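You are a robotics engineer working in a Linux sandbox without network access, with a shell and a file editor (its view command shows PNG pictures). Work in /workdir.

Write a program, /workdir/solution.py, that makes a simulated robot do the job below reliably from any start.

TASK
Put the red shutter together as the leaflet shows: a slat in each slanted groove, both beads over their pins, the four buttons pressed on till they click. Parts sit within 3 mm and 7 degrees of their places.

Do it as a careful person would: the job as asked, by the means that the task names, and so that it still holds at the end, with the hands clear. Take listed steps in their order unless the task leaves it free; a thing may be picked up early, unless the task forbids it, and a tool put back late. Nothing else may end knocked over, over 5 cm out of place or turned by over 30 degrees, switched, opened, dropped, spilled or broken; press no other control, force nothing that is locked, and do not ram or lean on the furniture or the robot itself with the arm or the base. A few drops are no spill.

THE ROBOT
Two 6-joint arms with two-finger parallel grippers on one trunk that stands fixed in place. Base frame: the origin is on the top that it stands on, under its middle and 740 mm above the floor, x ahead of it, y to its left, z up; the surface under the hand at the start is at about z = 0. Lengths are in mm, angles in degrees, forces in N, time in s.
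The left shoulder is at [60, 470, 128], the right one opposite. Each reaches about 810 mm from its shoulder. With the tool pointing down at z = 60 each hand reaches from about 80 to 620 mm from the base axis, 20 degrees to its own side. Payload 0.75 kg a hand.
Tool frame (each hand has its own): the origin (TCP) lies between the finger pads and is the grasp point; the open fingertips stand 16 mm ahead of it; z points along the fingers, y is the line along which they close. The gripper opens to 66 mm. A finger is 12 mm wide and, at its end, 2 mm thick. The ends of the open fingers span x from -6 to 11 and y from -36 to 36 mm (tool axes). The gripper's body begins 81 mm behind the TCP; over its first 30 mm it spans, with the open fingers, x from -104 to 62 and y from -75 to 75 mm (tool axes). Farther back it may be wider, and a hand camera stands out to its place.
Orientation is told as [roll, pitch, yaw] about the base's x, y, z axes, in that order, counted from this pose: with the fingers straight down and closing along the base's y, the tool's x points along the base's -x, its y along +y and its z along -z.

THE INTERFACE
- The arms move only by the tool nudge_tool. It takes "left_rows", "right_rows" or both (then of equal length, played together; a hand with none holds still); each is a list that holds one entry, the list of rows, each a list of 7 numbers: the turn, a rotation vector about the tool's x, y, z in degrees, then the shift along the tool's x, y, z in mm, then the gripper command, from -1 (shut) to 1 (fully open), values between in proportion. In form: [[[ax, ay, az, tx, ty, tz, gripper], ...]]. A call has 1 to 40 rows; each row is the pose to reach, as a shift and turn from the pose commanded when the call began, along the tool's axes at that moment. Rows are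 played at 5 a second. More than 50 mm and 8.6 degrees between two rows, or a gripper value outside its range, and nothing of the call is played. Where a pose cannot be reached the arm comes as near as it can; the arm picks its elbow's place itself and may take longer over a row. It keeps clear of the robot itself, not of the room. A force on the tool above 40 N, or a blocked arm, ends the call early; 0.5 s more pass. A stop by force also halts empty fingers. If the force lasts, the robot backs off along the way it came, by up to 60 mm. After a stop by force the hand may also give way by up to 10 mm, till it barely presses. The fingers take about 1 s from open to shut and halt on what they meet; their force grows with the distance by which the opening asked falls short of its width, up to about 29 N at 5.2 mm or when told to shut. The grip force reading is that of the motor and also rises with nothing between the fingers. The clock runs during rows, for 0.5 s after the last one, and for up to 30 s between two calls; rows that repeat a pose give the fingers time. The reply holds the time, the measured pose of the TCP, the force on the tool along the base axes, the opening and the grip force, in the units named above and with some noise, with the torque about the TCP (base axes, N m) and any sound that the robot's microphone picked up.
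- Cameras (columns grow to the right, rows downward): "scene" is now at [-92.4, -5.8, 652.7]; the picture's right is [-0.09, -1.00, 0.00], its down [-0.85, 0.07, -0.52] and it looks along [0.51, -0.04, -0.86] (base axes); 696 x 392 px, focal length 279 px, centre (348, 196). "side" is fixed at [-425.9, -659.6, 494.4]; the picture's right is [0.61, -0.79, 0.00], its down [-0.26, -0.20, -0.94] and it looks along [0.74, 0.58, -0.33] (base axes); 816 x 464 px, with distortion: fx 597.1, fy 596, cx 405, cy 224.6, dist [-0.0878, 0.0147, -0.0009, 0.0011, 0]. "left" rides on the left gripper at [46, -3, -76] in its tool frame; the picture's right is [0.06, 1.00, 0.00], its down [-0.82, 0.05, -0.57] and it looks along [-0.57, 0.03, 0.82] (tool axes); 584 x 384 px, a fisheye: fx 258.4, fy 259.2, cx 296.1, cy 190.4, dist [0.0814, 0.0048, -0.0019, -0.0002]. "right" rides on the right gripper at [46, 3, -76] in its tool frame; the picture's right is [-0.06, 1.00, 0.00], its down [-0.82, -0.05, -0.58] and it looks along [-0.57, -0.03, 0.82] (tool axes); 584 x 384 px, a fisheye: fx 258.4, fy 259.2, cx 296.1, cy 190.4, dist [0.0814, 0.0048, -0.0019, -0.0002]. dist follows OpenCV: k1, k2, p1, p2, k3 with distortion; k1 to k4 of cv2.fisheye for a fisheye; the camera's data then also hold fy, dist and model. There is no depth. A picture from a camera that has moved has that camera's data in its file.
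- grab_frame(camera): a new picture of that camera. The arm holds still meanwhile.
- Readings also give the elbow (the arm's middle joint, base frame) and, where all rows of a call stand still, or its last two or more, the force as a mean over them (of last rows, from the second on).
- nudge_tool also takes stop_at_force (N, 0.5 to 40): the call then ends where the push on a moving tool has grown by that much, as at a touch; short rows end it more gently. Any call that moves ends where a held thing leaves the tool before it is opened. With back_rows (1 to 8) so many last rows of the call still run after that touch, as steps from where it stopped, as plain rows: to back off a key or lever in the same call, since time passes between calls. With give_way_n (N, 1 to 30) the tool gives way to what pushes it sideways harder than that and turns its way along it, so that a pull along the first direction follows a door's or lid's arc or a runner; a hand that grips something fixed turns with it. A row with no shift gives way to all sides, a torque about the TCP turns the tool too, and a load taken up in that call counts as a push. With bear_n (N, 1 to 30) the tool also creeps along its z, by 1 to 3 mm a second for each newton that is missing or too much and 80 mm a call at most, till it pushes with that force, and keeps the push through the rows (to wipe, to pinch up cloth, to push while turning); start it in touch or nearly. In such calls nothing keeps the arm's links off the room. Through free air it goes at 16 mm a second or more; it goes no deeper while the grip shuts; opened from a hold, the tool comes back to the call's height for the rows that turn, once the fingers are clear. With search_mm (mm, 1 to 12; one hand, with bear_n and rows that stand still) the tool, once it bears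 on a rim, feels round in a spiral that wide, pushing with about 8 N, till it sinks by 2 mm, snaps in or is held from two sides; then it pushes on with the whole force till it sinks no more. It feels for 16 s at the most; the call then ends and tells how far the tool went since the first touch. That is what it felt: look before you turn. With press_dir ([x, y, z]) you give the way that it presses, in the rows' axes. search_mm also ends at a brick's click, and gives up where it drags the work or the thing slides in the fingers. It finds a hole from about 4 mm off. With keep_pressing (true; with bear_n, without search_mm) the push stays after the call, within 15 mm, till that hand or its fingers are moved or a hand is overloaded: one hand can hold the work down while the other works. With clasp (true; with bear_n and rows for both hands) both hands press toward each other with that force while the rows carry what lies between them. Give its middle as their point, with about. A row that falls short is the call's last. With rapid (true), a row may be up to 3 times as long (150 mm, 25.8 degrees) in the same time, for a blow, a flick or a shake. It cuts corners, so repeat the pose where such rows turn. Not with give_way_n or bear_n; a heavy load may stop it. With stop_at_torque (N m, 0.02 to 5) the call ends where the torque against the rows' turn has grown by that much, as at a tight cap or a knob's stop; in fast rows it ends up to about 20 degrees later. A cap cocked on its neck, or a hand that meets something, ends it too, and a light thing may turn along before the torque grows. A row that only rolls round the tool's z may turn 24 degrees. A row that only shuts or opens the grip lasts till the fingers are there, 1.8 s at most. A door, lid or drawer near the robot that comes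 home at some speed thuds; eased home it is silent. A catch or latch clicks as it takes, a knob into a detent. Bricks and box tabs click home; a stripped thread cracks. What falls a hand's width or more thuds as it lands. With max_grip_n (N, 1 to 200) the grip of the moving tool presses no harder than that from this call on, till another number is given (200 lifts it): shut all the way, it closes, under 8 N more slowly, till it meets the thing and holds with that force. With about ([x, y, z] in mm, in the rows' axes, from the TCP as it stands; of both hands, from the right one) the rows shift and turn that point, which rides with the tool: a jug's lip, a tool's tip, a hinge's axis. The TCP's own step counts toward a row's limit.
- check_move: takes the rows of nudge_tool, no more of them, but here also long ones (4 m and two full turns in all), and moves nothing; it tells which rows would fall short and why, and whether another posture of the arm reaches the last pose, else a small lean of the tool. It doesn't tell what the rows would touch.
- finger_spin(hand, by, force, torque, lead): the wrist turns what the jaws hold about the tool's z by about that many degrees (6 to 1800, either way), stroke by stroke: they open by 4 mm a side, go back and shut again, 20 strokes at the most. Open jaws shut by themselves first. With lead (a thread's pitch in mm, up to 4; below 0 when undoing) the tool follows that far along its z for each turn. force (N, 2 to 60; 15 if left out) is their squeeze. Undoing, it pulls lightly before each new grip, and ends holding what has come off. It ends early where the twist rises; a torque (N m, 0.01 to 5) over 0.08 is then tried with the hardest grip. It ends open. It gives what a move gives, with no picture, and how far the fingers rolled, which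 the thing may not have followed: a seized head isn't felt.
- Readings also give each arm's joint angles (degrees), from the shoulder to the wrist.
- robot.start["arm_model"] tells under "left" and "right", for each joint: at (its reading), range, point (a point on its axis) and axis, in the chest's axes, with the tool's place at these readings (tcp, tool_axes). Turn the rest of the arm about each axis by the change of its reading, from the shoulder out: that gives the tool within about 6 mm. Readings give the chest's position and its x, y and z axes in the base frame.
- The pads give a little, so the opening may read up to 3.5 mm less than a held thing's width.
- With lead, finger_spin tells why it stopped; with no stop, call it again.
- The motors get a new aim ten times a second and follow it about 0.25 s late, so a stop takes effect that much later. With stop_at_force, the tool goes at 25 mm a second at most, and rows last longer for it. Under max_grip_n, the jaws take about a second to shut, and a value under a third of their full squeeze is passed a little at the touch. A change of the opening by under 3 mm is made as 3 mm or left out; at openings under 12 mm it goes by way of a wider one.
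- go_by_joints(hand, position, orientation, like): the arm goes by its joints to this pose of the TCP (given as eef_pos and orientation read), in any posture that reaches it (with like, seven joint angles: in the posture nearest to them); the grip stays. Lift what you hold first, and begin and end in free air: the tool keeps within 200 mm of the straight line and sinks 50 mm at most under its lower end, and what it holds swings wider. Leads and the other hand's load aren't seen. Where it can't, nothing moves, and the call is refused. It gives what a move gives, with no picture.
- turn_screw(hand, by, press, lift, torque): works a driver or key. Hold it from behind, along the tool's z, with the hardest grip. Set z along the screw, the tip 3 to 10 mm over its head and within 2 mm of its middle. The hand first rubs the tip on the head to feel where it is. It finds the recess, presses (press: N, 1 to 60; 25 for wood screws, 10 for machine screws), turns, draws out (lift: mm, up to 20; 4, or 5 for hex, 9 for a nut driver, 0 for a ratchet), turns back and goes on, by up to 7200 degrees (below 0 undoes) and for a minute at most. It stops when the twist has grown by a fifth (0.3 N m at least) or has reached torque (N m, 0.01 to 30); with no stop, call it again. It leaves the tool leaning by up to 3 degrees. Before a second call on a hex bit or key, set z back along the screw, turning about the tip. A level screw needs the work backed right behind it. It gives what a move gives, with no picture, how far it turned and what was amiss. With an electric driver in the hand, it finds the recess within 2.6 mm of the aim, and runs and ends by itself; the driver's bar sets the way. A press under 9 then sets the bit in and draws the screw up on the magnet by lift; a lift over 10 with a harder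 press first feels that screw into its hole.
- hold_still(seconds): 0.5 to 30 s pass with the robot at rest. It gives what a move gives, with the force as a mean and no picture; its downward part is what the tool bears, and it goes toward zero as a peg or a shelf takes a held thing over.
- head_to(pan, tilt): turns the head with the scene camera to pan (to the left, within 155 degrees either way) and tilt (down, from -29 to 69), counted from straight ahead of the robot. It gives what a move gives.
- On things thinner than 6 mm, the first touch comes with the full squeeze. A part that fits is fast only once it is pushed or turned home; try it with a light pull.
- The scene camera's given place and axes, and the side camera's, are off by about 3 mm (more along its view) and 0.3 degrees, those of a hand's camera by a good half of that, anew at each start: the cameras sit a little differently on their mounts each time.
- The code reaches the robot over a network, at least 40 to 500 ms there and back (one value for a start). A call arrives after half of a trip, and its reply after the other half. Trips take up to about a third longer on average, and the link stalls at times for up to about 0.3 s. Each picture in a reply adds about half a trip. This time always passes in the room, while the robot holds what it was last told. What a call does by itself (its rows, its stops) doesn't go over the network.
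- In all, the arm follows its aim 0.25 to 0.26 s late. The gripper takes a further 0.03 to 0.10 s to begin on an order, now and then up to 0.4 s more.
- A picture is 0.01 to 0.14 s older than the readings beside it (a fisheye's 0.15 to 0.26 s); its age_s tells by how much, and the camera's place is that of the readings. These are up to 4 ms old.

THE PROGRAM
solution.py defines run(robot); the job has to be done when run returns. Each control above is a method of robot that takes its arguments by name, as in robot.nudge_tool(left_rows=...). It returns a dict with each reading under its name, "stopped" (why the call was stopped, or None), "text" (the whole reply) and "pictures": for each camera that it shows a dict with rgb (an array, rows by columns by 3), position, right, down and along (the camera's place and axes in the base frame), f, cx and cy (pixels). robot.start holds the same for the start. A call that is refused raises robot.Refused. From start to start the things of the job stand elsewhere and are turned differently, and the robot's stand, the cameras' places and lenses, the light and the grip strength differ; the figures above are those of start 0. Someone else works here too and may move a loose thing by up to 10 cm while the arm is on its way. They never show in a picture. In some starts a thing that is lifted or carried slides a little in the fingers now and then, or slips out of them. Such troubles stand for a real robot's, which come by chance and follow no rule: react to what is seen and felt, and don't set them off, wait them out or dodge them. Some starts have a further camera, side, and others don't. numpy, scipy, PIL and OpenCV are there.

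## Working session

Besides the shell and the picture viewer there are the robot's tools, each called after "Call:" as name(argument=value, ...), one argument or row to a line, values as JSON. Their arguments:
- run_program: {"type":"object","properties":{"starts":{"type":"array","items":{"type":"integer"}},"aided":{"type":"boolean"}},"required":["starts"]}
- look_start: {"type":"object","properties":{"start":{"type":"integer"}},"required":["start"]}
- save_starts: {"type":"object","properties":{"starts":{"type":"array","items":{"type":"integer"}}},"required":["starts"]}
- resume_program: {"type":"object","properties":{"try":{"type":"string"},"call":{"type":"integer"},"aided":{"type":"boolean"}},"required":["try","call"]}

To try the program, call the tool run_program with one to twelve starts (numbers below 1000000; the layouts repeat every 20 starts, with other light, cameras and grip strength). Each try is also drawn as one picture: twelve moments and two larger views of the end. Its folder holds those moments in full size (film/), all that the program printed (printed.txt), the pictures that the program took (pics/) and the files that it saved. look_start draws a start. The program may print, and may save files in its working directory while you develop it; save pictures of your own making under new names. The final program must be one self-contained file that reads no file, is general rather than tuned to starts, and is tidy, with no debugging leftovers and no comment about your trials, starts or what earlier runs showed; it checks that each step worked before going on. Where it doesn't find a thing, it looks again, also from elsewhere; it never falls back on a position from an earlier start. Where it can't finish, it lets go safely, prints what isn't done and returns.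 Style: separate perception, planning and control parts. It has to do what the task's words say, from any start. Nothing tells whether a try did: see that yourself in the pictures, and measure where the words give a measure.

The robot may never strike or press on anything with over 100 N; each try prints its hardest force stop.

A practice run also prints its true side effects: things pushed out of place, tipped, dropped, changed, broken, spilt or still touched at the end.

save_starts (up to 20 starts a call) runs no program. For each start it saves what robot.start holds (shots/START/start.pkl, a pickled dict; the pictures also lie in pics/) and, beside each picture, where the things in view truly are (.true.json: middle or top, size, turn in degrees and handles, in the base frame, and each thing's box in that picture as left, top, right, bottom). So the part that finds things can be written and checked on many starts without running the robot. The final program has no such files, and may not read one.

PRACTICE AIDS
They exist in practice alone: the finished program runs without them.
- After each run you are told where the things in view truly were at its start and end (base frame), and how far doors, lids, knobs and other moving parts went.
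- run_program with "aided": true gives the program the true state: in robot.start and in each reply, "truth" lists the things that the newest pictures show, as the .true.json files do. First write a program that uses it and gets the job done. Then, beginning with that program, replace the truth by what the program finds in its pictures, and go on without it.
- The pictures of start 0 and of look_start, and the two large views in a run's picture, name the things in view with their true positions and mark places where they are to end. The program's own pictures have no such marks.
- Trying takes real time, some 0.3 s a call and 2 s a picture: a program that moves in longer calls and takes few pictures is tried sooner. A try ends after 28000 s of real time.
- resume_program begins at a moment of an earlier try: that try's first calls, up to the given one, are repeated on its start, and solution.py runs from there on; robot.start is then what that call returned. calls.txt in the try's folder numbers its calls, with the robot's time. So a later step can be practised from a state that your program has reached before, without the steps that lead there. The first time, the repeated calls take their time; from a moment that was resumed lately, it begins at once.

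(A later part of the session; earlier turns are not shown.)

```bash
cd /workdir && cat src/00_head.py src/a_geometry.py src/b_parts.py src/c_vision.py src/d_shapes.py
```

```text
"""Puts the red shutter together: nine slats in their grooves, two beads over their pins, four buttons clicked on.

perception  fits the outlines of the frame and the parts to the pictures, and keeps track of what lies where (Bench)
planning    chooses arms, grips and clear paths, on a model of the arms that the pictures correct (Planner)
control     moves the soft arms (Arm) and goes through the steps, checking each and making up for mishaps (Job)

Lengths are in mm, angles in degrees, forces in N. A pose is a 4 x 4 matrix, in the base frame unless told otherwise.
"""

import copy
import functools
import itertools

import cv2
import numpy as np
from scipy.spatial.transform import Rotation
from scipy.stats import qmc


# ============================== geometry ==============================

X, Y, Z = np.eye(3)
DOWN = np.diag([-1.0, 1.0, -1.0])       # tool axes with the fingers straight down


def pose(position=(0, 0, 0), turn=(0, 0, 0)):
    """4 x 4 transform from a shift and a rotation vector in degrees."""
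    out = np.eye(4)
    out[:3, :3] = cv2.Rodrigues(np.radians(np.asarray(turn, float)))[0]
    out[:3, 3] = position
    return out


def turned(vector):
    return pose(turn=vector)


def from_axes(rotation, position):
    out = np.eye(4)
    u, _, v = np.linalg.svd(np.asarray(rotation, float))
    out[:3, :3], out[:3, 3] = u @ v, position
    return out


def tool_pose(position, angles=(0, 0, 0)):
    """Tool pose from a position and [roll, pitch, yaw] as the robot tells them."""
    return from_axes(Rotation.from_euler("xyz", angles, degrees=True).as_matrix() @ DOWN, position)


def inv(t):
    out = np.eye(4)
    out[:3, :3] = t[:3, :3].T
    out[:3, 3] = -t[:3, :3].T @ t[:3, 3]
    return out


def apply(t, points):
    return np.asarray(points, float) @ t[:3, :3].T + t[:3, 3]


def turn_of(t):
    return Rotation.from_matrix(t[:3, :3]).as_rotvec(degrees=True)


def gap(a, b):
    """Shift and turn that lead from pose a to pose b, along the axes that both are given in."""
    return np.r_[b[:3, 3] - a[:3, 3], turn_of(b @ inv(a))]


def nudged(t, step):
    """Pose t after the shift and turn that gap() tells."""
    out = turned(step[3:]) @ t
    out[:3, 3] = t[:3, 3] + step[:3]
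    return out


def steps_between(a, b, most_shift, most_turn):
    """Evenly spaced poses that lead from a to b, the last of them b."""
    way = gap(a, b)
    count = int(np.ceil(max(norm(way[:3]) / most_shift, norm(way[3:]) / most_turn, 1e-6)))
    return [nudged(a, way * i / count) for i in range(1, count + 1)]


def shifted(t, shift):
    return pose(shift) @ t


def lifted(place, by):
    return place @ pose((0, 0, by))


def unit(v):
    v = np.asarray(v, float)
    return v / np.maximum(np.linalg.norm(v, axis=-1, keepdims=True), 1e-9)


def norm(v):
    return float(np.linalg.norm(v))


def heading(t):
    return float(np.degrees(np.arctan2(t[1, 0], t[0, 0])))


def box_distance(local, half):
    over = np.abs(local) - half
    return np.linalg.norm(np.maximum(over, 0), axis=-1) + np.minimum(over.max(-1), 0)


class Box:
    """A block: the pose of its middle and its size."""

    def __init__(self, place, size):
        self.place, self.half = place, np.asarray(size, float) / 2

    @staticmethod
    def between(low, high):
        low, high = np.minimum(low, high), np.maximum(low, high)
        return Box(pose((low + high) / 2), high - low)

    def moved(self, t):
        return Box(t @ self.place, 2 * self.half)

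    def grown(self, by):
        return Box(self.place, 2 * (self.half + by))

    def distance(self, points):
        return box_distance(apply(inv(self.place), points), self.half)

    def surface(self, spacing):
        steps = [np.linspace(-1, 1, 1 + int(np.ceil(2 * h / spacing))) for h in self.half]
        grid = np.stack(np.meshgrid(*steps), -1).reshape(-1, 3)
        return apply(self.place, grid[np.abs(grid).max(1) == 1] * self.half)

    def hides(self, points, eye):
        """Whether the block lies between each point and the eye."""
        back = inv(self.place)
        start = apply(back, points)
        way = apply(back, eye) - start
        way = np.where(np.abs(way) < 1e-9, 1e-9, way)
        a, b = (-self.half - start) / way, (self.half - start) / way
        enter, leave = np.minimum(a, b).max(-1), np.maximum(a, b).min(-1)
        return (enter < leave) & (leave > 0) & (enter < 1)


# ============================== the kit ==============================
# Frame axes: origin on the table under its middle, y along it and away from the heart, z up.
# A part's axes: origin in its middle, x along it, z up as it is to be taken.

FRAME_TOP, FRAME_FOOT = 51.0, 9.0
SLANT = 30.0
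MOUTHS = -119.4 + 33.0 * np.arange(9)
SLAT = np.array([158.0, 7.0, 36.0])
BEAD = np.array([350.0, 27.0, 9.0])
BUTTON = np.array([18.0, 18.0, 16.0])
STILE, PIN_SPAN, PIN_TOP = 86.0, 130.0, 70.0
COMB_FLOOR, REST_TOP = 6.0, 12.0
GROOVE_DEPTH = 21.8                     # down the slant, from a groove's mouth to the middle of its slat

SIZES = {"slat": SLAT, "flat slat": SLAT[[0, 2, 1]], "bead": BEAD, "button": BUTTON}
FORMS = {"slat": ("slat", "flat slat"), "bead": ("bead",), "button": ("button",)}       # how a kind of part may lie
COUNTS = {"slat": 9, "bead": 2, "button": 4}

GROOVES = [pose((0, y, FRAME_TOP), (SLANT, 0, 0)) @ pose((0, 0, -GROOVE_DEPTH)) for y in MOUTHS]
BEAD_SEATS = [pose((s * STILE, 0, FRAME_TOP + BEAD[2] / 2), (0, 0, 90)) for s in (1, -1)]
BUTTON_SEATS = [pose((s * STILE, t * PIN_SPAN, FRAME_TOP + BEAD[2] + BUTTON[2] / 2)) for s in (1, -1) for t in (-1, 1)]

SEATS = {"slat": GROOVES, "bead": BEAD_SEATS, "button": BUTTON_SEATS}

FRAME_BLOCKS = [Box.between((70 * s, -200, FRAME_FOOT), (100 * s, 200, FRAME_TOP)) for s in (1, -1)] + [
    Box.between((-70, -200, FRAME_FOOT), (70, -135.5, FRAME_TOP)),
    Box.between((-70, 180.4, FRAME_FOOT), (70, 200, FRAME_TOP))]
FRAME_AREA = Box.between((-104, -204, 0), (104, 204, PIN_TOP))
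PINS = [Box(pose((*seat[:2, 3], (FRAME_TOP + PIN_TOP) / 2)), (6, 6, PIN_TOP - FRAME_TOP)) for seat in BUTTON_SEATS]
JIG = [block for s in (1, -1) for block in (Box.between((-113, 166 * s, 0), (113, 200 * s, 27)),
                                            Box.between((-32, 200 * s, 0), (32, 213 * s, 27)))]
STANDS = {"slat": [Box.between((-60, -22, -24), (60, 22, -18))]     # what a part waits on, in its own axes
          + [Box.between((43 * s, -22, -24), (60 * s, 22, -5)) for s in (1, -1)],
          "bead": [Box.between((-94, -28, -16.5), (94, 28, -4.5))]}
LEAFLET = Box(pose((193, 0, 135), (0, 29, 0)), (6, 414, 310))       # it stands somewhere along y


def kind_of(form):
    return form.split()[-1]


# ============================== perception ==============================

GAMMA = 1.5
BLOOM = 0.4                 # by about so many pixels blur makes a thing look larger or smaller all round
VITAL = 0.55                # so much of a vital edge has to show
BRIGHTNESS = 150            # a darker picture is brightened to this


class View:
    """A picture with its camera's lens and the place that the robot gives for it."""

    def __init__(self, picture):
        self.rgb = cv2.GaussianBlur(np.asarray(picture["rgb"], np.float32) ** GAMMA, (0, 0), 0.6) ** (1 / GAMMA)
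        self.size = np.array(self.rgb.shape[1::-1])
        self.rgb *= np.clip(BRIGHTNESS / (np.percentile(self.rgb.max(-1), 80) + 1), 1, 2.5)
        self.focal = np.array([picture["f"], picture.get("fy", picture["f"])], float)
        self.centre = np.array([picture["cx"], picture["cy"]], float) - 0.5
        self.fisheye = picture.get("model") == "fisheye"
        self.k = np.r_[picture.get("dist", []), np.zeros(4)][:4]
        axes = np.array([picture["right"], picture["down"], picture["along"]], float).T
        self.place = from_axes(axes, picture["position"])
        self.finger_line = 0.3 * self.size[1] * self.fisheye        # below this row, what is black is a finger

    def bend(self, t):
        t2, k = t * t, self.k
        return 1 + t2 * (k[0] + t2 * (k[1] + t2 * (k[2] + t2 * k[3])))

    def pixels(self, points):
        """Where points, given in the camera's axes, show."""
        if self.fisheye:
            off = np.hypot(points[..., 0], points[..., 1]) + 1e-9
            angle = np.minimum(np.arctan2(off, points[..., 2]), 1.6)
            scale = angle * self.bend(angle) / off
        else:
            scale = 1 / np.maximum(points[..., 2], 1e-3)
        return points[..., :2] * scale[..., None] * self.focal + self.centre

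    def shows(self, pixels, margin=4):
        inside = ((pixels > margin) & (pixels < self.size - 1 - margin)).all(-1)
        if self.fisheye:
            inside &= np.linalg.norm(pixels - self.centre, axis=-1) < 0.5 * self.size[0] - margin
        return inside

    def colours(self, pixels):
        flat = pixels.reshape(-1, pixels.shape[-2], 2).astype(np.float32)
        out = cv2.remap(self.rgb, flat, None, cv2.INTER_LINEAR, borderMode=cv2.BORDER_REPLICATE)
        return out.reshape(pixels.shape[:-1] + (3,))


def ramp(value, low, high):
    return np.clip((value - low) / (high - low), 0, 1)


def red(c):
    return ramp((c[..., 0] - 2 * c[..., 1] + c[..., 2]) / (c[..., 0] + 40), 0.08, 0.2) * ramp(c[..., 0], 35, 55) \
        * ramp(c[..., 0] - c[..., 2], 15, 35)


def green(c):
    return ramp((2 * c[..., 1] - c[..., 0] - c[..., 2]) / (c[..., 1] + 30), 0.07, 0.14) \
        * ramp(c[..., 1] - c[..., 0], 0, 8)


def pale(c):
    top = c.max(-1)
    return (1 - ramp((top - c.min(-1)) / (top + 10), 0.3, 0.42)) * ramp(top, 70, 100) * (1 - green(c))


def black(c):
    tint = np.maximum(1.6 * (c[..., 0] - c[..., 1]), 4 * (c[..., 1] - np.maximum(c[..., 0], c[..., 2])))
    return 1 - ramp(np.maximum(c.max(-1), tint + 15), 55, 75)


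def edge(a, b, first, second, smooth=False, least=4):
    """Sample points along a straight edge, each with its direction and the normals of its two faces."""
    a, b = np.asarray(a, float), np.asarray(b, float)
    trim = min(1.5 / norm(b - a), 0.3)
    return [(a + t * (b - a), unit(b - a), unit(first), unit(second), np.full(3, smooth))
            for t in np.linspace(trim, 1 - trim, max(least, int(norm(b - a) / 4)))]


def rim(middle, radius, count, first, second, smooth=False):
    """Sample points round a level circle between two faces, whose normals rise by these angles from outward."""
    outs = [np.array([np.cos(a), np.sin(a), 0]) for a in np.arange(count) * 2 * np.pi / count]
    normal = lambda out, rise: out * np.cos(np.radians(rise)) + Z * np.sin(np.radians(rise))
    return [(middle + radius * out, np.cross(Z, out), normal(out, first), normal(out, second), np.full(3, smooth))
            for out in outs]


class Shape:
    """A solid's edges, its paint, and the blocks of it that may hide an edge.

    vital: groups of edges; if one of each group shows, the others may fade into a background of the same paint."""

    def __init__(self, edges, paint, solids=(), vital=()):
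        self.points, self.along, self.first, self.second, smooth = np.concatenate(edges).transpose(1, 0, 2)
        self.edge = np.repeat(np.arange(len(edges)), [len(samples) for samples in edges])
        self.smooth, self.paint, self.solids, self.vital = smooth[:, 0] > 0, paint, list(solids), vital

    def visible(self, view, seen, blockers):
        """Edge points in view, for the pose `seen` in the camera's axes: index, pixel, outward normal and crease.

        A crease is where the edge's own face meets one that is turned more away from the sky, and so is darker."""
        eye = inv(seen)[:3, 3]
        sight = unit(eye - self.points)
        one, two = (sight * self.first).sum(1), (sight * self.second).sum(1)
        pixels = view.pixels(apply(seen, self.points))
        keep = np.where(self.smooth, one * two < 0, np.maximum(one, two) > 0.1) & view.shows(pixels)
        lifted = self.points + 0.3 * (self.first + self.second)
        for box in self.solids + [b.moved(inv(seen)) for b in blockers]:
            keep[keep] = ~box.hides(lifted[keep], eye)
        index = np.flatnonzero(keep)
        own = np.where(((one > 0.1) | (one > two))[index, None], self.first[index], self.second[index])
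        other = self.first[index] + self.second[index] - own
        inward = own * (own * other).sum(1, keepdims=True) - other
        tangent = unit(view.pixels(apply(seen, self.points[index] + 0.2 * self.along[index])) - pixels[index])
        normal = tangent[:, ::-1] * [1, -1]
        side = view.pixels(apply(seen, self.points[index] + 0.2 * inward)) - pixels[index]
        normal *= -np.sign((side * normal).sum(1, keepdims=True))
        upper = (own - other) @ (view.place @ seen)[2, :3] > 0.2
        return index, pixels[index], normal, upper & (np.minimum(one, two)[index] > 0)


def find_edges(view, pixels, normals, crease, paint, reach):
    """Searches along each normal for a sharp edge of the paint. Gives its offset in pixels and whether it was found;
    and for the point itself: whether a finger hides it, the paint goes on beyond it, or the paint ends there."""
    steps = np.arange(-reach - 2.5, reach + 2.6, 0.5)
    strip = view.colours(pixels[:, None] + normals[:, None] * steps[:, None])
    inner = (strip[:, 0:-10] + strip[:, 1:-9] + strip[:, 2:-8]) / 3
    outer = (strip[:, 8:-2] + strip[:, 9:-1] + strip[:, 10:]) / 3
    change = inner - outer
    light = strip ** GAMMA
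    slope = ((light[:, 4:-6] - light[:, 6:-4]) * unit(change)).sum(-1)
    offsets, by_fingers = steps[5:-5], pixels[:, 1] > view.finger_line
    score = np.minimum(np.linalg.norm(change, axis=-1), 90) * paint(inner) * (1 - black(outer) * by_fingers[:, None])
    score *= np.where(crease[:, None], change.sum(-1) > 0, 1)
    if reach > 6:
        score *= np.where(crease[:, None], 1, 1 - 0.6 * paint(outer))
    score *= 1 - 0.5 * (offsets / reach) ** 2
    peak = (slope[:, 1:-1] >= slope[:, :-2]) & (slope[:, 1:-1] > slope[:, 2:])
    best = (score[:, 1:-1] * peak).argmax(1) + 1
    row = np.arange(len(best))
    before, at, after = slope[row, best - 1], slope[row, best], slope[row, best + 1]
    fine = 0.25 * (before - after) / np.minimum(before - 2 * at + after, -1e-6)
    found = (score[row, best] > 16) & peak[row, best - 1]
    middle = len(offsets) // 2
    hidden = np.maximum(black(inner[:, middle]), black(outer[:, middle])) * by_fingers > 0.5
    within, beyond = paint(inner[:, middle]), paint(outer[:, middle])
    return offsets[best] + np.clip(fine, -0.3, 0.3), found, hidden, within * beyond > 0.5, within - beyond > 0.7


class Fit:
    """A pose in the camera's axes, with how well the picture bears it out.

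    count: the edge points that match; votes: the same with long edges held to a few; share: the votes' share of
    what might match; fair: their share of what has not faded into the same paint."""

    def __init__(self, seen, covariance, count=0, votes=0.0, share=0.0, fair=0.0):
        self.seen, self.covariance = seen, covariance
        self.count, self.votes, self.share, self.fair = count, votes, share, fair


def borne_out(shape, matched, tested):
    """The share of the tested points that match on each edge, the votes that this makes, and their share."""
    hits, tests = (np.bincount(shape.edge[points], minlength=shape.edge[-1] + 1) for points in (matched, tested))
    shares, votes = hits / np.maximum(tests, 1), np.minimum(tests, 6)
    return shares, votes @ shares, votes @ shares / max(votes.sum(), 1)


def fit_shape(view, shape, seen, spread, reaches=(8, 5, 3, 2), pivot=None, blockers=()):
    """Moves the shape from the pose `seen` till its edges lie on the picture's.

    spread holds the uncertainty of that pose: three shifts and three turns in the axes `pivot`."""
    pivot = np.eye(4) if pivot is None else pivot
    local, state, weight = inv(pivot) @ seen, np.zeros(7), 1 / np.r_[spread, BLOOM] ** 2
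    placed = lambda s: pivot @ pose(s[:3], s[3:6]) @ local
    for reach in reaches:
        index, pixels, normals, crease = shape.visible(view, placed(state), blockers)
        if len(index) < 6:
            return Fit(seen, np.diag(spread) ** 2)
        offsets, found, hidden, faded, ending = find_edges(view, pixels, normals, crease, shape.paint, reach)
        points, normals = shape.points[index[found]], normals[found]
        marks = pixels[found] + normals * offsets[found, None]
        misfit = lambda s: ((view.pixels(apply(placed(s), points)) - marks) * normals).sum(1) + s[6]
        for scale in (reach / 2, reach / 4, reach / 5):
            errors = misfit(state)
            slopes = np.stack([(misfit(state + 0.01 * d) - errors) / 0.01 for d in np.eye(7)], 1)
            trust = 1 / (1 + (errors / scale) ** 2) ** 2 / (0.5 * reach) ** 2
            information = slopes.T @ (slopes * trust[:, None]) + np.diag(weight)
            state = state - np.linalg.solve(information, slopes.T @ (errors * trust) + weight * state)
    matched, tested = index[found][np.abs(misfit(state)) < 0.8], found | ~hidden
    _, votes, share = borne_out(shape, matched, index[tested])
    fair = borne_out(shape, matched, index[found | tested & ~faded])[2] if shape.vital else share
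    showing = borne_out(shape, np.union1d(matched, index[ending & tested & ~found]), index[tested])[0]
    fair *= all(showing[group].max() > VITAL for group in shape.vital)
    return Fit(placed(state), np.linalg.inv(information)[:6, :6], len(matched), votes, share, fair)


def frame_shape():
    top, foot, edges = FRAME_TOP, FRAME_FOOT, []
    outer, inner, deep, first, last = 99.65, 70.27, 80.18, -135.5, 180.4
    for s in (1, -1):
        edges += [((outer * s, -200, top), (outer * s, 200, top), Z, s * X),
                  ((outer * s, -165, foot), (outer * s, 165, foot), -Z, s * X),
                  ((-outer, 199.7 * s, top), (outer, 199.7 * s, top), Z, s * Y),
                  ((inner * s, first, foot), (inner * s, 160, foot), -Z, -s * X)]
        corners = np.r_[first, np.c_[MOUTHS - 6.5, MOUTHS + 6.5].ravel(), last]
        edges += [((inner * s, a, top), (inner * s, b, top), Z, -s * X) for a, b in corners.reshape(-1, 2)]
        for y in MOUTHS:
            edges += [((inner * s, y - 6.5, top), (deep * s, y - 6.5, top), Z, Y + Z),
                      ((inner * s, y + 6.5, top), (deep * s, y + 6.5, top), Z, -Y),
                      ((deep * s, y - 6.5, top), (deep * s, y + 6.5, top), Z, -s * X)]
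    edges += [((-inner, first, top), (inner, first, top), Z, Y), ((-inner, last, top), (inner, last, top), Z, -Y),
              ((-inner, first, foot), (inner, first, foot), -Z, Y)]
    return Shape([edge(*e) for e in edges], red, FRAME_BLOCKS)


def top_edges(size):
    half = np.asarray(size) / 2
    return [edge((Z + out - along) * half, (Z + out + along) * half, Z, out)
            for out, along in ((X, Y), (-X, Y), (Y, X), (-Y, X))]


def end_edges(size):
    """The upper and lower edge of each end, of which those count that bound it in a picture."""
    half = np.asarray(size) / 2
    return [edge((end + face - Y) * half, (end + face + Y) * half, face, end, True, 12)
            for end in (X, -X) for face in (Z, -Z)]


def foot_edges(size):
    """The middle part of each lower long edge, of which those count that bound a side in a picture."""
    half = np.asarray(size) * [0.22, 0.5, 0.5]
    return [edge((side - Z - X) * half, (side - Z + X) * half, side, -Z, True) for side in (Y, -Y)]


FRAME_SHAPE = frame_shape()
SLAT_SHAPE = Shape(top_edges(SLAT) + foot_edges(SLAT), pale, vital=([0, 1], [2, 4], [3, 5]))
SEATED_SLAT_SHAPE = Shape(top_edges(SLAT), pale, vital=([0], [1], [2, 3]))
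FLAT_SHAPE = Shape(top_edges(SIZES["flat slat"]), pale, vital=([0], [1], [2], [3]))
HELD_SLAT_SHAPE = Shape(top_edges(SLAT)[2:] + end_edges(SLAT), pale, vital=([0], [1], [4, 5]))
BEAD_EDGES = top_edges(BEAD - [0.5, 0.5, 0]) + [rim(X * s * PIN_SPAN + Z * 4.5, 3.6, 32, 90, 180) for s in (1, -1)]
BEAD_SHAPE = Shape(BEAD_EDGES, red)
SEATED_BEAD_SHAPE = Shape(BEAD_EDGES, red, [pin.moved(inv(BEAD_SEATS[0])) for pin in PINS[:2]])
CAP_SHAPE = Shape([rim(Z * 6.3, 8.0, 36, 80, 9)], pale)
BUTTON_SHAPE = Shape([rim(Z * 6.3, 8.0, 48, 80, 12, True) + rim(Z * 2.5, 8.8, 48, 12, 0, True),
                      rim(-Z * 8, 8.5, 48, 0, -90, True)], pale)
SHAPES = {"slat": [SLAT_SHAPE], "flat slat": [FLAT_SHAPE], "bead": [BEAD_SHAPE], "button": [BUTTON_SHAPE, CAP_SHAPE]}
SEATED_SHAPES = {"slat": [SEATED_SLAT_SHAPE], "bead": [SEATED_BEAD_SHAPE], "button": SHAPES["button"]}
HELD_SHAPES = {"slat": HELD_SLAT_SHAPE, "bead": BEAD_SHAPE, "button": BUTTON_SHAPE}
```

```bash
cd /workdir && cat src/d_x_search.py src/d_y_bench.py
```

```text
class Plan:
    """A picture redrawn as seen from straight above, for one height: a square of the table."""

    def __init__(self, view, middle, side, height, step, ignored=()):
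        self.middle, self.step, self.height = np.asarray(middle, float)[:2], step, height
        self.count = int(side / step) // 2 * 2 + 1
        spread = (np.arange(self.count) - self.count // 2) * step
        x, y = np.meshgrid(self.middle[0] + spread, self.middle[1] + spread)
        self.points = np.stack([x, y, np.full_like(x, height)], -1)
        local = apply(inv(view.place), self.points)
        pixels = view.pixels(local)
        self.rgb = view.colours(pixels)
        self.known = (view.shows(pixels, 1) & (local[..., 2] > 0)) * (1 - black(self.rgb))
        floor = view.place[:3, 3] + (self.points - view.place[:3, 3]) * view.place[2, 3] / (view.place[2, 3] - height)
        for block in ignored:
            self.known[block.hides(floor, view.place[:3, 3])] = 0

    def turned(self, image, yaw):
        turn = cv2.getRotationMatrix2D((self.count // 2,) * 2, float(yaw), 1)
        return cv2.warpAffine(np.float32(image), turn, (self.count, self.count))

    def place(self, row, column, yaw):
        offset = (np.array([column, row]) - self.count // 2) * self.step
        return pose((*self.middle, self.height), (0, 0, yaw)) @ pose((*offset, 0))

    def mean(self, image, length, width, ahead=0.0, aside=0.0):
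        """At each place, the mean over a strip that lies ahead of it and aside."""
        size = tuple(int(max(1, round(s / self.step)) // 2 * 2 + 1) for s in (length, width))
        shift = (-int(round(aside / self.step)), -int(round(ahead / self.step)))
        return np.roll(cv2.blur(image, size, borderType=cv2.BORDER_CONSTANT), shift, (0, 1))

    def bars(self, value, length, width, margin, least, yaws=range(-90, 90, 3)):
        """Bars of this size within which the value is higher than all round: their poses, best first."""
        found = []
        for yaw in yaws:
            known, image = self.turned(self.known, yaw), self.turned(value * self.known, yaw)
            strip = lambda *s: (self.mean(image, *s) + 1e-4) / (self.mean(known, *s) + 1e-2)
            thirds = [strip(length / 3, 0.6 * width, a * length / 3) for a in (-1, 0, 1)]
            inside = (np.minimum.reduce(thirds) + sum(thirds) / 3) / 2
            sides = np.maximum(*[strip(length, 4, 0, s * (width / 2 + margin)) for s in (1, -1)])
            ends = sum(strip(12, 0.6 * width, s * (length / 2 + 8)) for s in (1, -1)) / 2
            score = inside - 0.75 * sides - 0.25 * ends
            peaks = (score > least) & (score >= cv2.dilate(score, np.ones((7, 15))))
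            found += [(score[r, c], self.place(r, c, yaw)) for r, c in np.argwhere(peaks)]
        kept = []
        for score, place in sorted(found, key=lambda item: -item[0]):
            apart = [np.abs(apply(inv(other), place[:3, 3])) for _, other in kept]
            if all(a[0] > 0.8 * length or a[1] > width / 2 + 12 for a in apart):
                kept.append((score, place))
        return kept

    def dots(self, value, least):
        """Round spots of a button's size within which the value is higher than all round, best first."""
        reach = int(22 / self.step)
        radius = np.hypot(*np.mgrid[-reach:reach + 1, -reach:reach + 1]) * self.step
        over = lambda image, mask: cv2.filter2D(np.float32(image), -1, np.float32(mask / mask.sum()))
        ring = (radius > 16) & (radius < 21)
        score = over(value * self.known, radius < 9) - over(value * self.known, ring) / (over(self.known, ring) + 1e-3)
        ground = np.maximum(green(self.rgb), red(self.rgb)) * self.known
        plain = over(ground, ring) > 0.55 * over(self.known, ring) + 0.1
        peaks = (score > least) & (score >= cv2.dilate(score, np.uint8(radius < 15))) & plain
        return sorted(((score[r, c], self.place(r, c, 0)) for r, c in np.argwhere(peaks)), key=lambda item: -item[0])


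def whiteness(rgb):
    return np.log(np.clip(rgb.min(-1), 60, None) / 60) * (1 - red(rgb))


def spot_frame(view):
    """The frame's rough pose: the best place for a red ring with a broad end."""
    plan, best = Plan(view, (330, 0), 1000, FRAME_TOP, 4), (0, None)
    for yaw in range(-21, 22, 3):
        paint = plan.turned(red(plan.rgb), yaw)
        ring = [plan.mean(paint, 24, 390, s * 85, 0) for s in (1, -1)]
        ring += [plan.mean(paint, 140, 56, 0, -168), plan.mean(paint, 140, 14, 0, 190)]
        around = [plan.mean(paint, 12, 390, 110, 0), plan.mean(paint, 70, 280, -30, 22)]
        around += [plan.mean(paint, 190, 16, 0, s * 212) for s in (1, -1)]
        score = (sum(ring) - sum(around)) / 4
        row, column = np.unravel_index(score.argmax(), score.shape)
        if score[row, column] > best[0]:
            best = (score[row, column], shifted(plan.place(row, column, yaw), -Z * FRAME_TOP))
    return best


def spot_leaflet(view, frame):
    """The leaflet, which stands behind the frame: a block round the best place for a pale sheet."""
    shifts, half = np.arange(-500, 501, 5.0), int(LEAFLET.half[1] / 5)
    y, z = np.meshgrid(shifts, np.linspace(-70, 145, 30))
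    pixels = view.pixels(apply(inv(view.place) @ frame @ LEAFLET.place, np.stack([0 * y, y, z], -1)))
    shown = view.shows(pixels)
    profile = (pale(view.colours(pixels)) * shown).sum(0) / (shown.sum(0) + 1)
    window = np.r_[-np.ones(8), np.ones(8), np.full(2 * half - 15, 0.3), np.ones(8), -np.ones(8)]
    shift = shifts[np.convolve(profile, window, "same").argmax()]
    return Box(frame @ shifted(LEAFLET.place, Y * shift), 2 * LEAFLET.half + Y * 20)


CONVINCING, LIKELY = 0.8, 0.7           # shares of a shape's edges that a picture bears out

# How far a part may be from a guess, in shifts and turns; the likeliest case comes first.
LYING = {"slat": ([12, 5, 0.4, 0.5, 0.2, 2], [8, 5, 4, 6, 3, 2]),
         "flat slat": ([8, 6, 0.3, 0.3, 0.2, 3], [8, 8, 8, 12, 6, 3]),
         "bead": ([5, 5, 0.4, 0.5, 0.2, 2], [6, 6, 5, 8, 2, 2]),
         "button": ([6, 6, 0.1, 0.1, 0.1, 0.1],)}
CARRIED = ([3, 1.5, 3, 0.2, 0.5, 0.5], [4, 1.5, 5, 0.2, 4, 0.5])
HELD = {"slat": ([2.5, 1.5, 0.3, 0.2, 0.5, 0.5], [2.5, 1.5, 0.5, 0.2, 2.5, 0.5], CARRIED[1]),
        "bead": ([3, 1.5, 3, 0.2, 2.5, 0.5],),
        "button": ([2, 1, 0.2, 0.1, 0.5, 0.1],)}
OFFERED = ([2, 2, 2, 0.5, 0.5, 0.5], [4, 4, 4, 1, 3, 3], [10, 3, 8, 1, 5, 2])
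SEATED, STUCK = ([1, 1, 4, 1, 1, 0.3],), ([1.5, 1, 6, 2, 3, 0.3],)

# Other guesses: how far a slat may have swung in the fingers, and how a part may have lodged over its seat.
SWINGS = (15, -15, 30, -30, 45, -45, 60, -60)
LODGED = {"slat": [pose((0, 0, 12))] + [pose((6 * end, 0, 15), (0, -10.5 * end, 0)) for end in (1, -1)],
          "bead": [pose((0, 0, 18))], "button": []}

TOPS = {"slat": [COMB_FLOOR + SLAT[2]], "flat slat": [7, 28, 50], "bead": [REST_TOP + BEAD[2]], "button": [BUTTON[2]]}


def is_likely(fit):
    return fit.fair > LIKELY and fit.count >= 15


def fit_in(view, shape, place, spread, reaches, blockers=(), pivot=None, tries=0):
    """Fits a shape from a guess in the base frame, and from other starts round it till one is convincing.

    The spread counts along the axes of the pivot, or else of the guess."""
    back = inv(view.place)
    pivot, blockers = back @ (place if pivot is None else pivot), [block.moved(back) for block in blockers]
    best = fit_shape(view, shape, back @ place, spread, reaches, pivot, blockers)
    along = np.outer([1, -1, 2, -2, 3, -3, 4, -4], np.eye(6)[0])
    around = (2 * qmc.Halton(6, scramble=False).random(tries + 1)[1:] - 1) * np.linspace(1.5, 4, tries)[:, None]
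    for step in np.vstack([along, around]) * spread if tries else []:
        if is_likely(best) and best.share >= CONVINCING:
            break
        start = pivot @ pose(step[:3], step[3:]) @ inv(pivot) @ back @ place
        fit = fit_shape(view, shape, start, spread, reaches, pivot, blockers)
        best = max(best, fit, key=lambda fit: (is_likely(fit), fit.share * min(fit.count, 30)))
    best.place = view.place @ best.seen
    return best


def best_along(view, shape, fit, step, spread, blockers=(), pivot=None):
    """For a shape that looks much the same a step or two along: the fit that matches most."""
    fits = [fit_in(view, shape, fit.place @ pose(step * count), spread, (6, 4, 3, 2), blockers, pivot)
            for count in (0, -1, 1, -2, 2)]
    return max(fits, key=lambda fit: fit.count)


def fit_part(view, shapes, guesses, spreads, blockers=(), pivot=None):
    """The best likely fit of one of a part's shapes, or None.

    A later guess or spread has to do clearly better, and not just by turning an edge out of sight."""
    best = None
    for spread, place in itertools.product(spreads, guesses):
        share, votes = (best.share + 0.1, best.votes + 2) if best else (0, 0)
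        fits = [fit_in(view, shape, place, spread, (14, 10, 7, 5, 3, 2), blockers, pivot, 24)
                for shape in shapes if share < 1]
        better = [fit for fit in fits if is_likely(fit) and fit.share > share and fit.votes > votes]
        best = max(better, key=lambda fit: fit.share, default=best)
    return best


class Part:
    """A part: its form, where it was last seen, the seat that it is meant for, and whether it is in."""

    def __init__(self, form, place):
        self.form, self.kind, self.place, self.seat, self.seated = form, kind_of(form), place, None, False

    def block(self):
        return Box(self.place, SIZES[self.form])


class Bench:
    """What is known of the things on the table, and how pictures keep that up to date."""

    def __init__(self, view, arms):
        self.arms, self.parts, self.stands = arms, [], []
        self.feet, self.post = robot_feet([arm.chain for arm in arms]), rod(Z * 90, view.place[:3, 3], 74)
        self.frame = self.leaflet = self.calibration = None

    def find_frame(self, view):
        score, rough = spot_frame(view)
        if score < 0.5:
            return False
        fit = fit_in(view, FRAME_SHAPE, rough, [6, 6, 3, 0.4, 0.4, 2], (5, 3, 2))
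        if fit.share < 0.5:
            return False
        self.frame = pose((*fit.place[:2, 3], 0), (0, 0, heading(fit.place)))
        self.leaflet = spot_leaflet(view, self.frame)
        self.calibration = Calibration(self.arms, self.frame)
        return True

    def resting(self, without=()):
        return [p for p in self.parts if p not in without and all(p is not arm.part for arm in self.arms)]

    def loose(self, kind):
        return [p for p in self.resting() if p.kind == kind and not p.seated]

    def free_seats(self, kind):
        return [seat for seat in SEATS[kind] if not any(p.seated and p.seat is seat for p in self.parts)]

    def forget(self, part, near):
        """Gives up what is known of a part, and of loose ones like it that may have been moved with it."""
        close = [p for p in self.loose(part.kind) if norm(p.place[:2, 3] - near[:2]) < 150]
        self.parts = [p for p in self.parts if p is not part and p not in close]

    def lacking(self, kind):
        return COUNTS[kind] - sum(part.kind == kind for part in self.parts)

    def frame_blocks(self, grown=0.0):
        return [block.moved(self.frame).grown(grown) for block in FRAME_BLOCKS]

    def obstacles(self, without=()):
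        fixed = self.feet + [self.post, self.leaflet] + [block.moved(self.frame) for block in PINS + JIG + FRAME_BLOCKS]
        return fixed + self.stands + [p.block() for p in self.resting(without)]

    def blockers(self, arm, view, without=None):
        """What may hide an edge from this hand's camera."""
        out = [p.block().grown(0.8) for p in self.resting([without])]
        if arm.part and arm.part is not without:
            out.append(Box(view.tool @ arm.held, SIZES[arm.part.form]).grown(2))
        return out

    def see_frame(self, arm, view):
        """The frame's pose as this picture has it, or else as it is known; the calibration learns from it."""
        if not self.free_seats("bead"):
            return self.frame
        blockers = self.blockers(arm, view)
        if self.calibration.count(arm) < 4:
            wide = [5, 5, 5, 3, 3, 3]
            fit = fit_in(view, FRAME_SHAPE, self.frame, wide, (30, 22, 15, 10, 6, 4, 3, 2), blockers, view.place, 20)
            fit = best_along(view, FRAME_SHAPE, fit, Y * (MOUTHS[1] - MOUTHS[0]), wide, blockers, view.place)
        else:
            narrow = [1.5, 1.5, 1.5, 0.4, 0.4, 0.4]
            fit = fit_in(view, FRAME_SHAPE, self.frame, narrow, (8, 5, 3, 2), blockers, view.place, 12)
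        if fit.share < LIKELY or fit.count < 60:
            return self.frame
        self.calibration.learn_frame(arm, view.joints, fit)
        arm.locate(view)
        self.frame = self.calibration.frame()
        return view.place @ fit.seen

    def see_loose(self, arm, view, part):
        """Finds a part near where it was last seen: lying as such parts mostly do, or else as it seemed to lie."""
        half = SIZES[part.form][2] / 2
        usual = pose((*apply(part.place, Z * half)[:2], TOPS[part.form][0] - half), (0, 0, heading(part.place)))
        guesses = [usual, part.place] if norm(gap(usual, part.place)) > 1 else [part.place]
        blockers = self.blockers(arm, view, part) + self.frame_blocks()
        fit = fit_part(view, SHAPES[part.form], guesses, LYING[part.form], blockers)
        if fit:
            part.place = fit.place
        return bool(fit)

    def see_held(self, arm, view, spreads=None):
        """Finds how the part sits in the fingers."""
        kind = arm.part.kind
        fit = fit_part(view, [HELD_SHAPES[kind]], [view.tool @ arm.held], spreads or HELD[kind], pivot=view.tool)
        if fit:
            if kind == "bead":
                fit = best_along(view, BEAD_SHAPE, fit, X * 3, HELD[kind][0], pivot=view.tool)
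            if kind == "slat":
                self.calibration.learn_grip(arm, fit.seen)
            arm.held = arm.chain.mount @ fit.seen
        return bool(fit)

    @staticmethod
    def see_offered(view, place, giver):
        """The pose of a slat that the other hand holds out at about this place, or None."""
        view.finger_line, shapes, pads = np.inf, [HELD_SLAT_SHAPE], lifted(giver.place(), 7)
        swung = [pads @ turned(Y * angle) @ inv(pads) @ place for angle in SWINGS]
        fit = fit_part(view, shapes, [place], OFFERED, pivot=giver.place() @ giver.held) \
            or fit_part(view, shapes, swung, OFFERED[1:2])
        return fit and fit.place

    def see_seated(self, arm, view, part):
        """The part's pose in the axes of the seat that it should be in, or None."""
        target, shapes = self.see_frame(arm, view) @ part.seat, SEATED_SHAPES[part.kind]
        blockers = self.blockers(arm, view, part) + self.frame_blocks(-1)[2:]
        fit = fit_part(view, shapes, [target], SEATED, blockers) \
            or fit_part(view, shapes, [target @ off for off in LODGED[part.kind]], STUCK, blockers)
        return fit and inv(target) @ fit.place

    def spot(self, view, form, middle, side, step):
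        """Rough poses, best first, of what looks like a loose part of this form in a square of the table."""
        (length, width, height), ignored, found = SIZES[form], [self.leaflet] + self.feet, []
        if form == "flat slat":
            ignored += [p.block().grown(2) for p in self.resting()]
        else:
            ignored.append(FRAME_AREA.moved(self.frame))
        for top in TOPS[form]:
            if form == "button":
                slats = [p.block().grown(5) for p in self.loose("slat")]
                plan = Plan(view, middle, side, top - 6, step, ignored + slats)
                found += [(score, lifted(place, 6)) for score, place in plan.dots(whiteness(plan.rgb), 0.15)]
            else:
                plan = Plan(view, middle, side, top, step, ignored)
                found += plan.bars(red(plan.rgb), length, width, 11, 0.6) if form == "bead" else \
                    plan.bars(whiteness(plan.rgb), length, width, 5, 0.22)
        return [Part(form, lifted(place, -height / 2)) for _, place in sorted(found, key=lambda item: -item[0])]

    def is_new(self, part):
        middle = part.place[:3, 3]
        return self.leaflet.distance(middle) > 30 and all(
            p.block().distance(middle) > (8 if p.form == part.form else 1) for p in self.resting())

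    def hints(self, view, form):
        """What the scene camera takes for loose parts of this form."""
        fit = fit_in(view, FRAME_SHAPE, self.frame, [4, 4, 4, 0.4, 0.4, 0.4], (5, 3, 2),
                     [p.block() for p in self.resting() if p.seated], view.place)
        if fit.share > 0.5:
            view.place = self.frame @ inv(fit.seen)
        found = self.spot(view, form, (250, 0), 1200, 3 if form == "bead" else 2)
        return [part for part in found if -150 < part.place[0, 3] < 700 and abs(part.place[1, 3]) < 590]

    def find(self, arm, view, form, near):
        """Adds the parts of this form that a hand's picture shows near a place, with what they stand on."""
        for part in self.spot(view, form, near, 640 if form == "bead" else 460, 1.5)[:10]:
            if self.lacking(part.kind) and self.is_new(part) and self.see_loose(arm, view, part) and self.is_new(part):
                self.parts.append(part)
                if form in STANDS and abs(part.place[2, 3] + SIZES[form][2] / 2 - TOPS[form][0]) < 3:
                    self.stands += [block.moved(part.place) for block in STANDS[form]]
```

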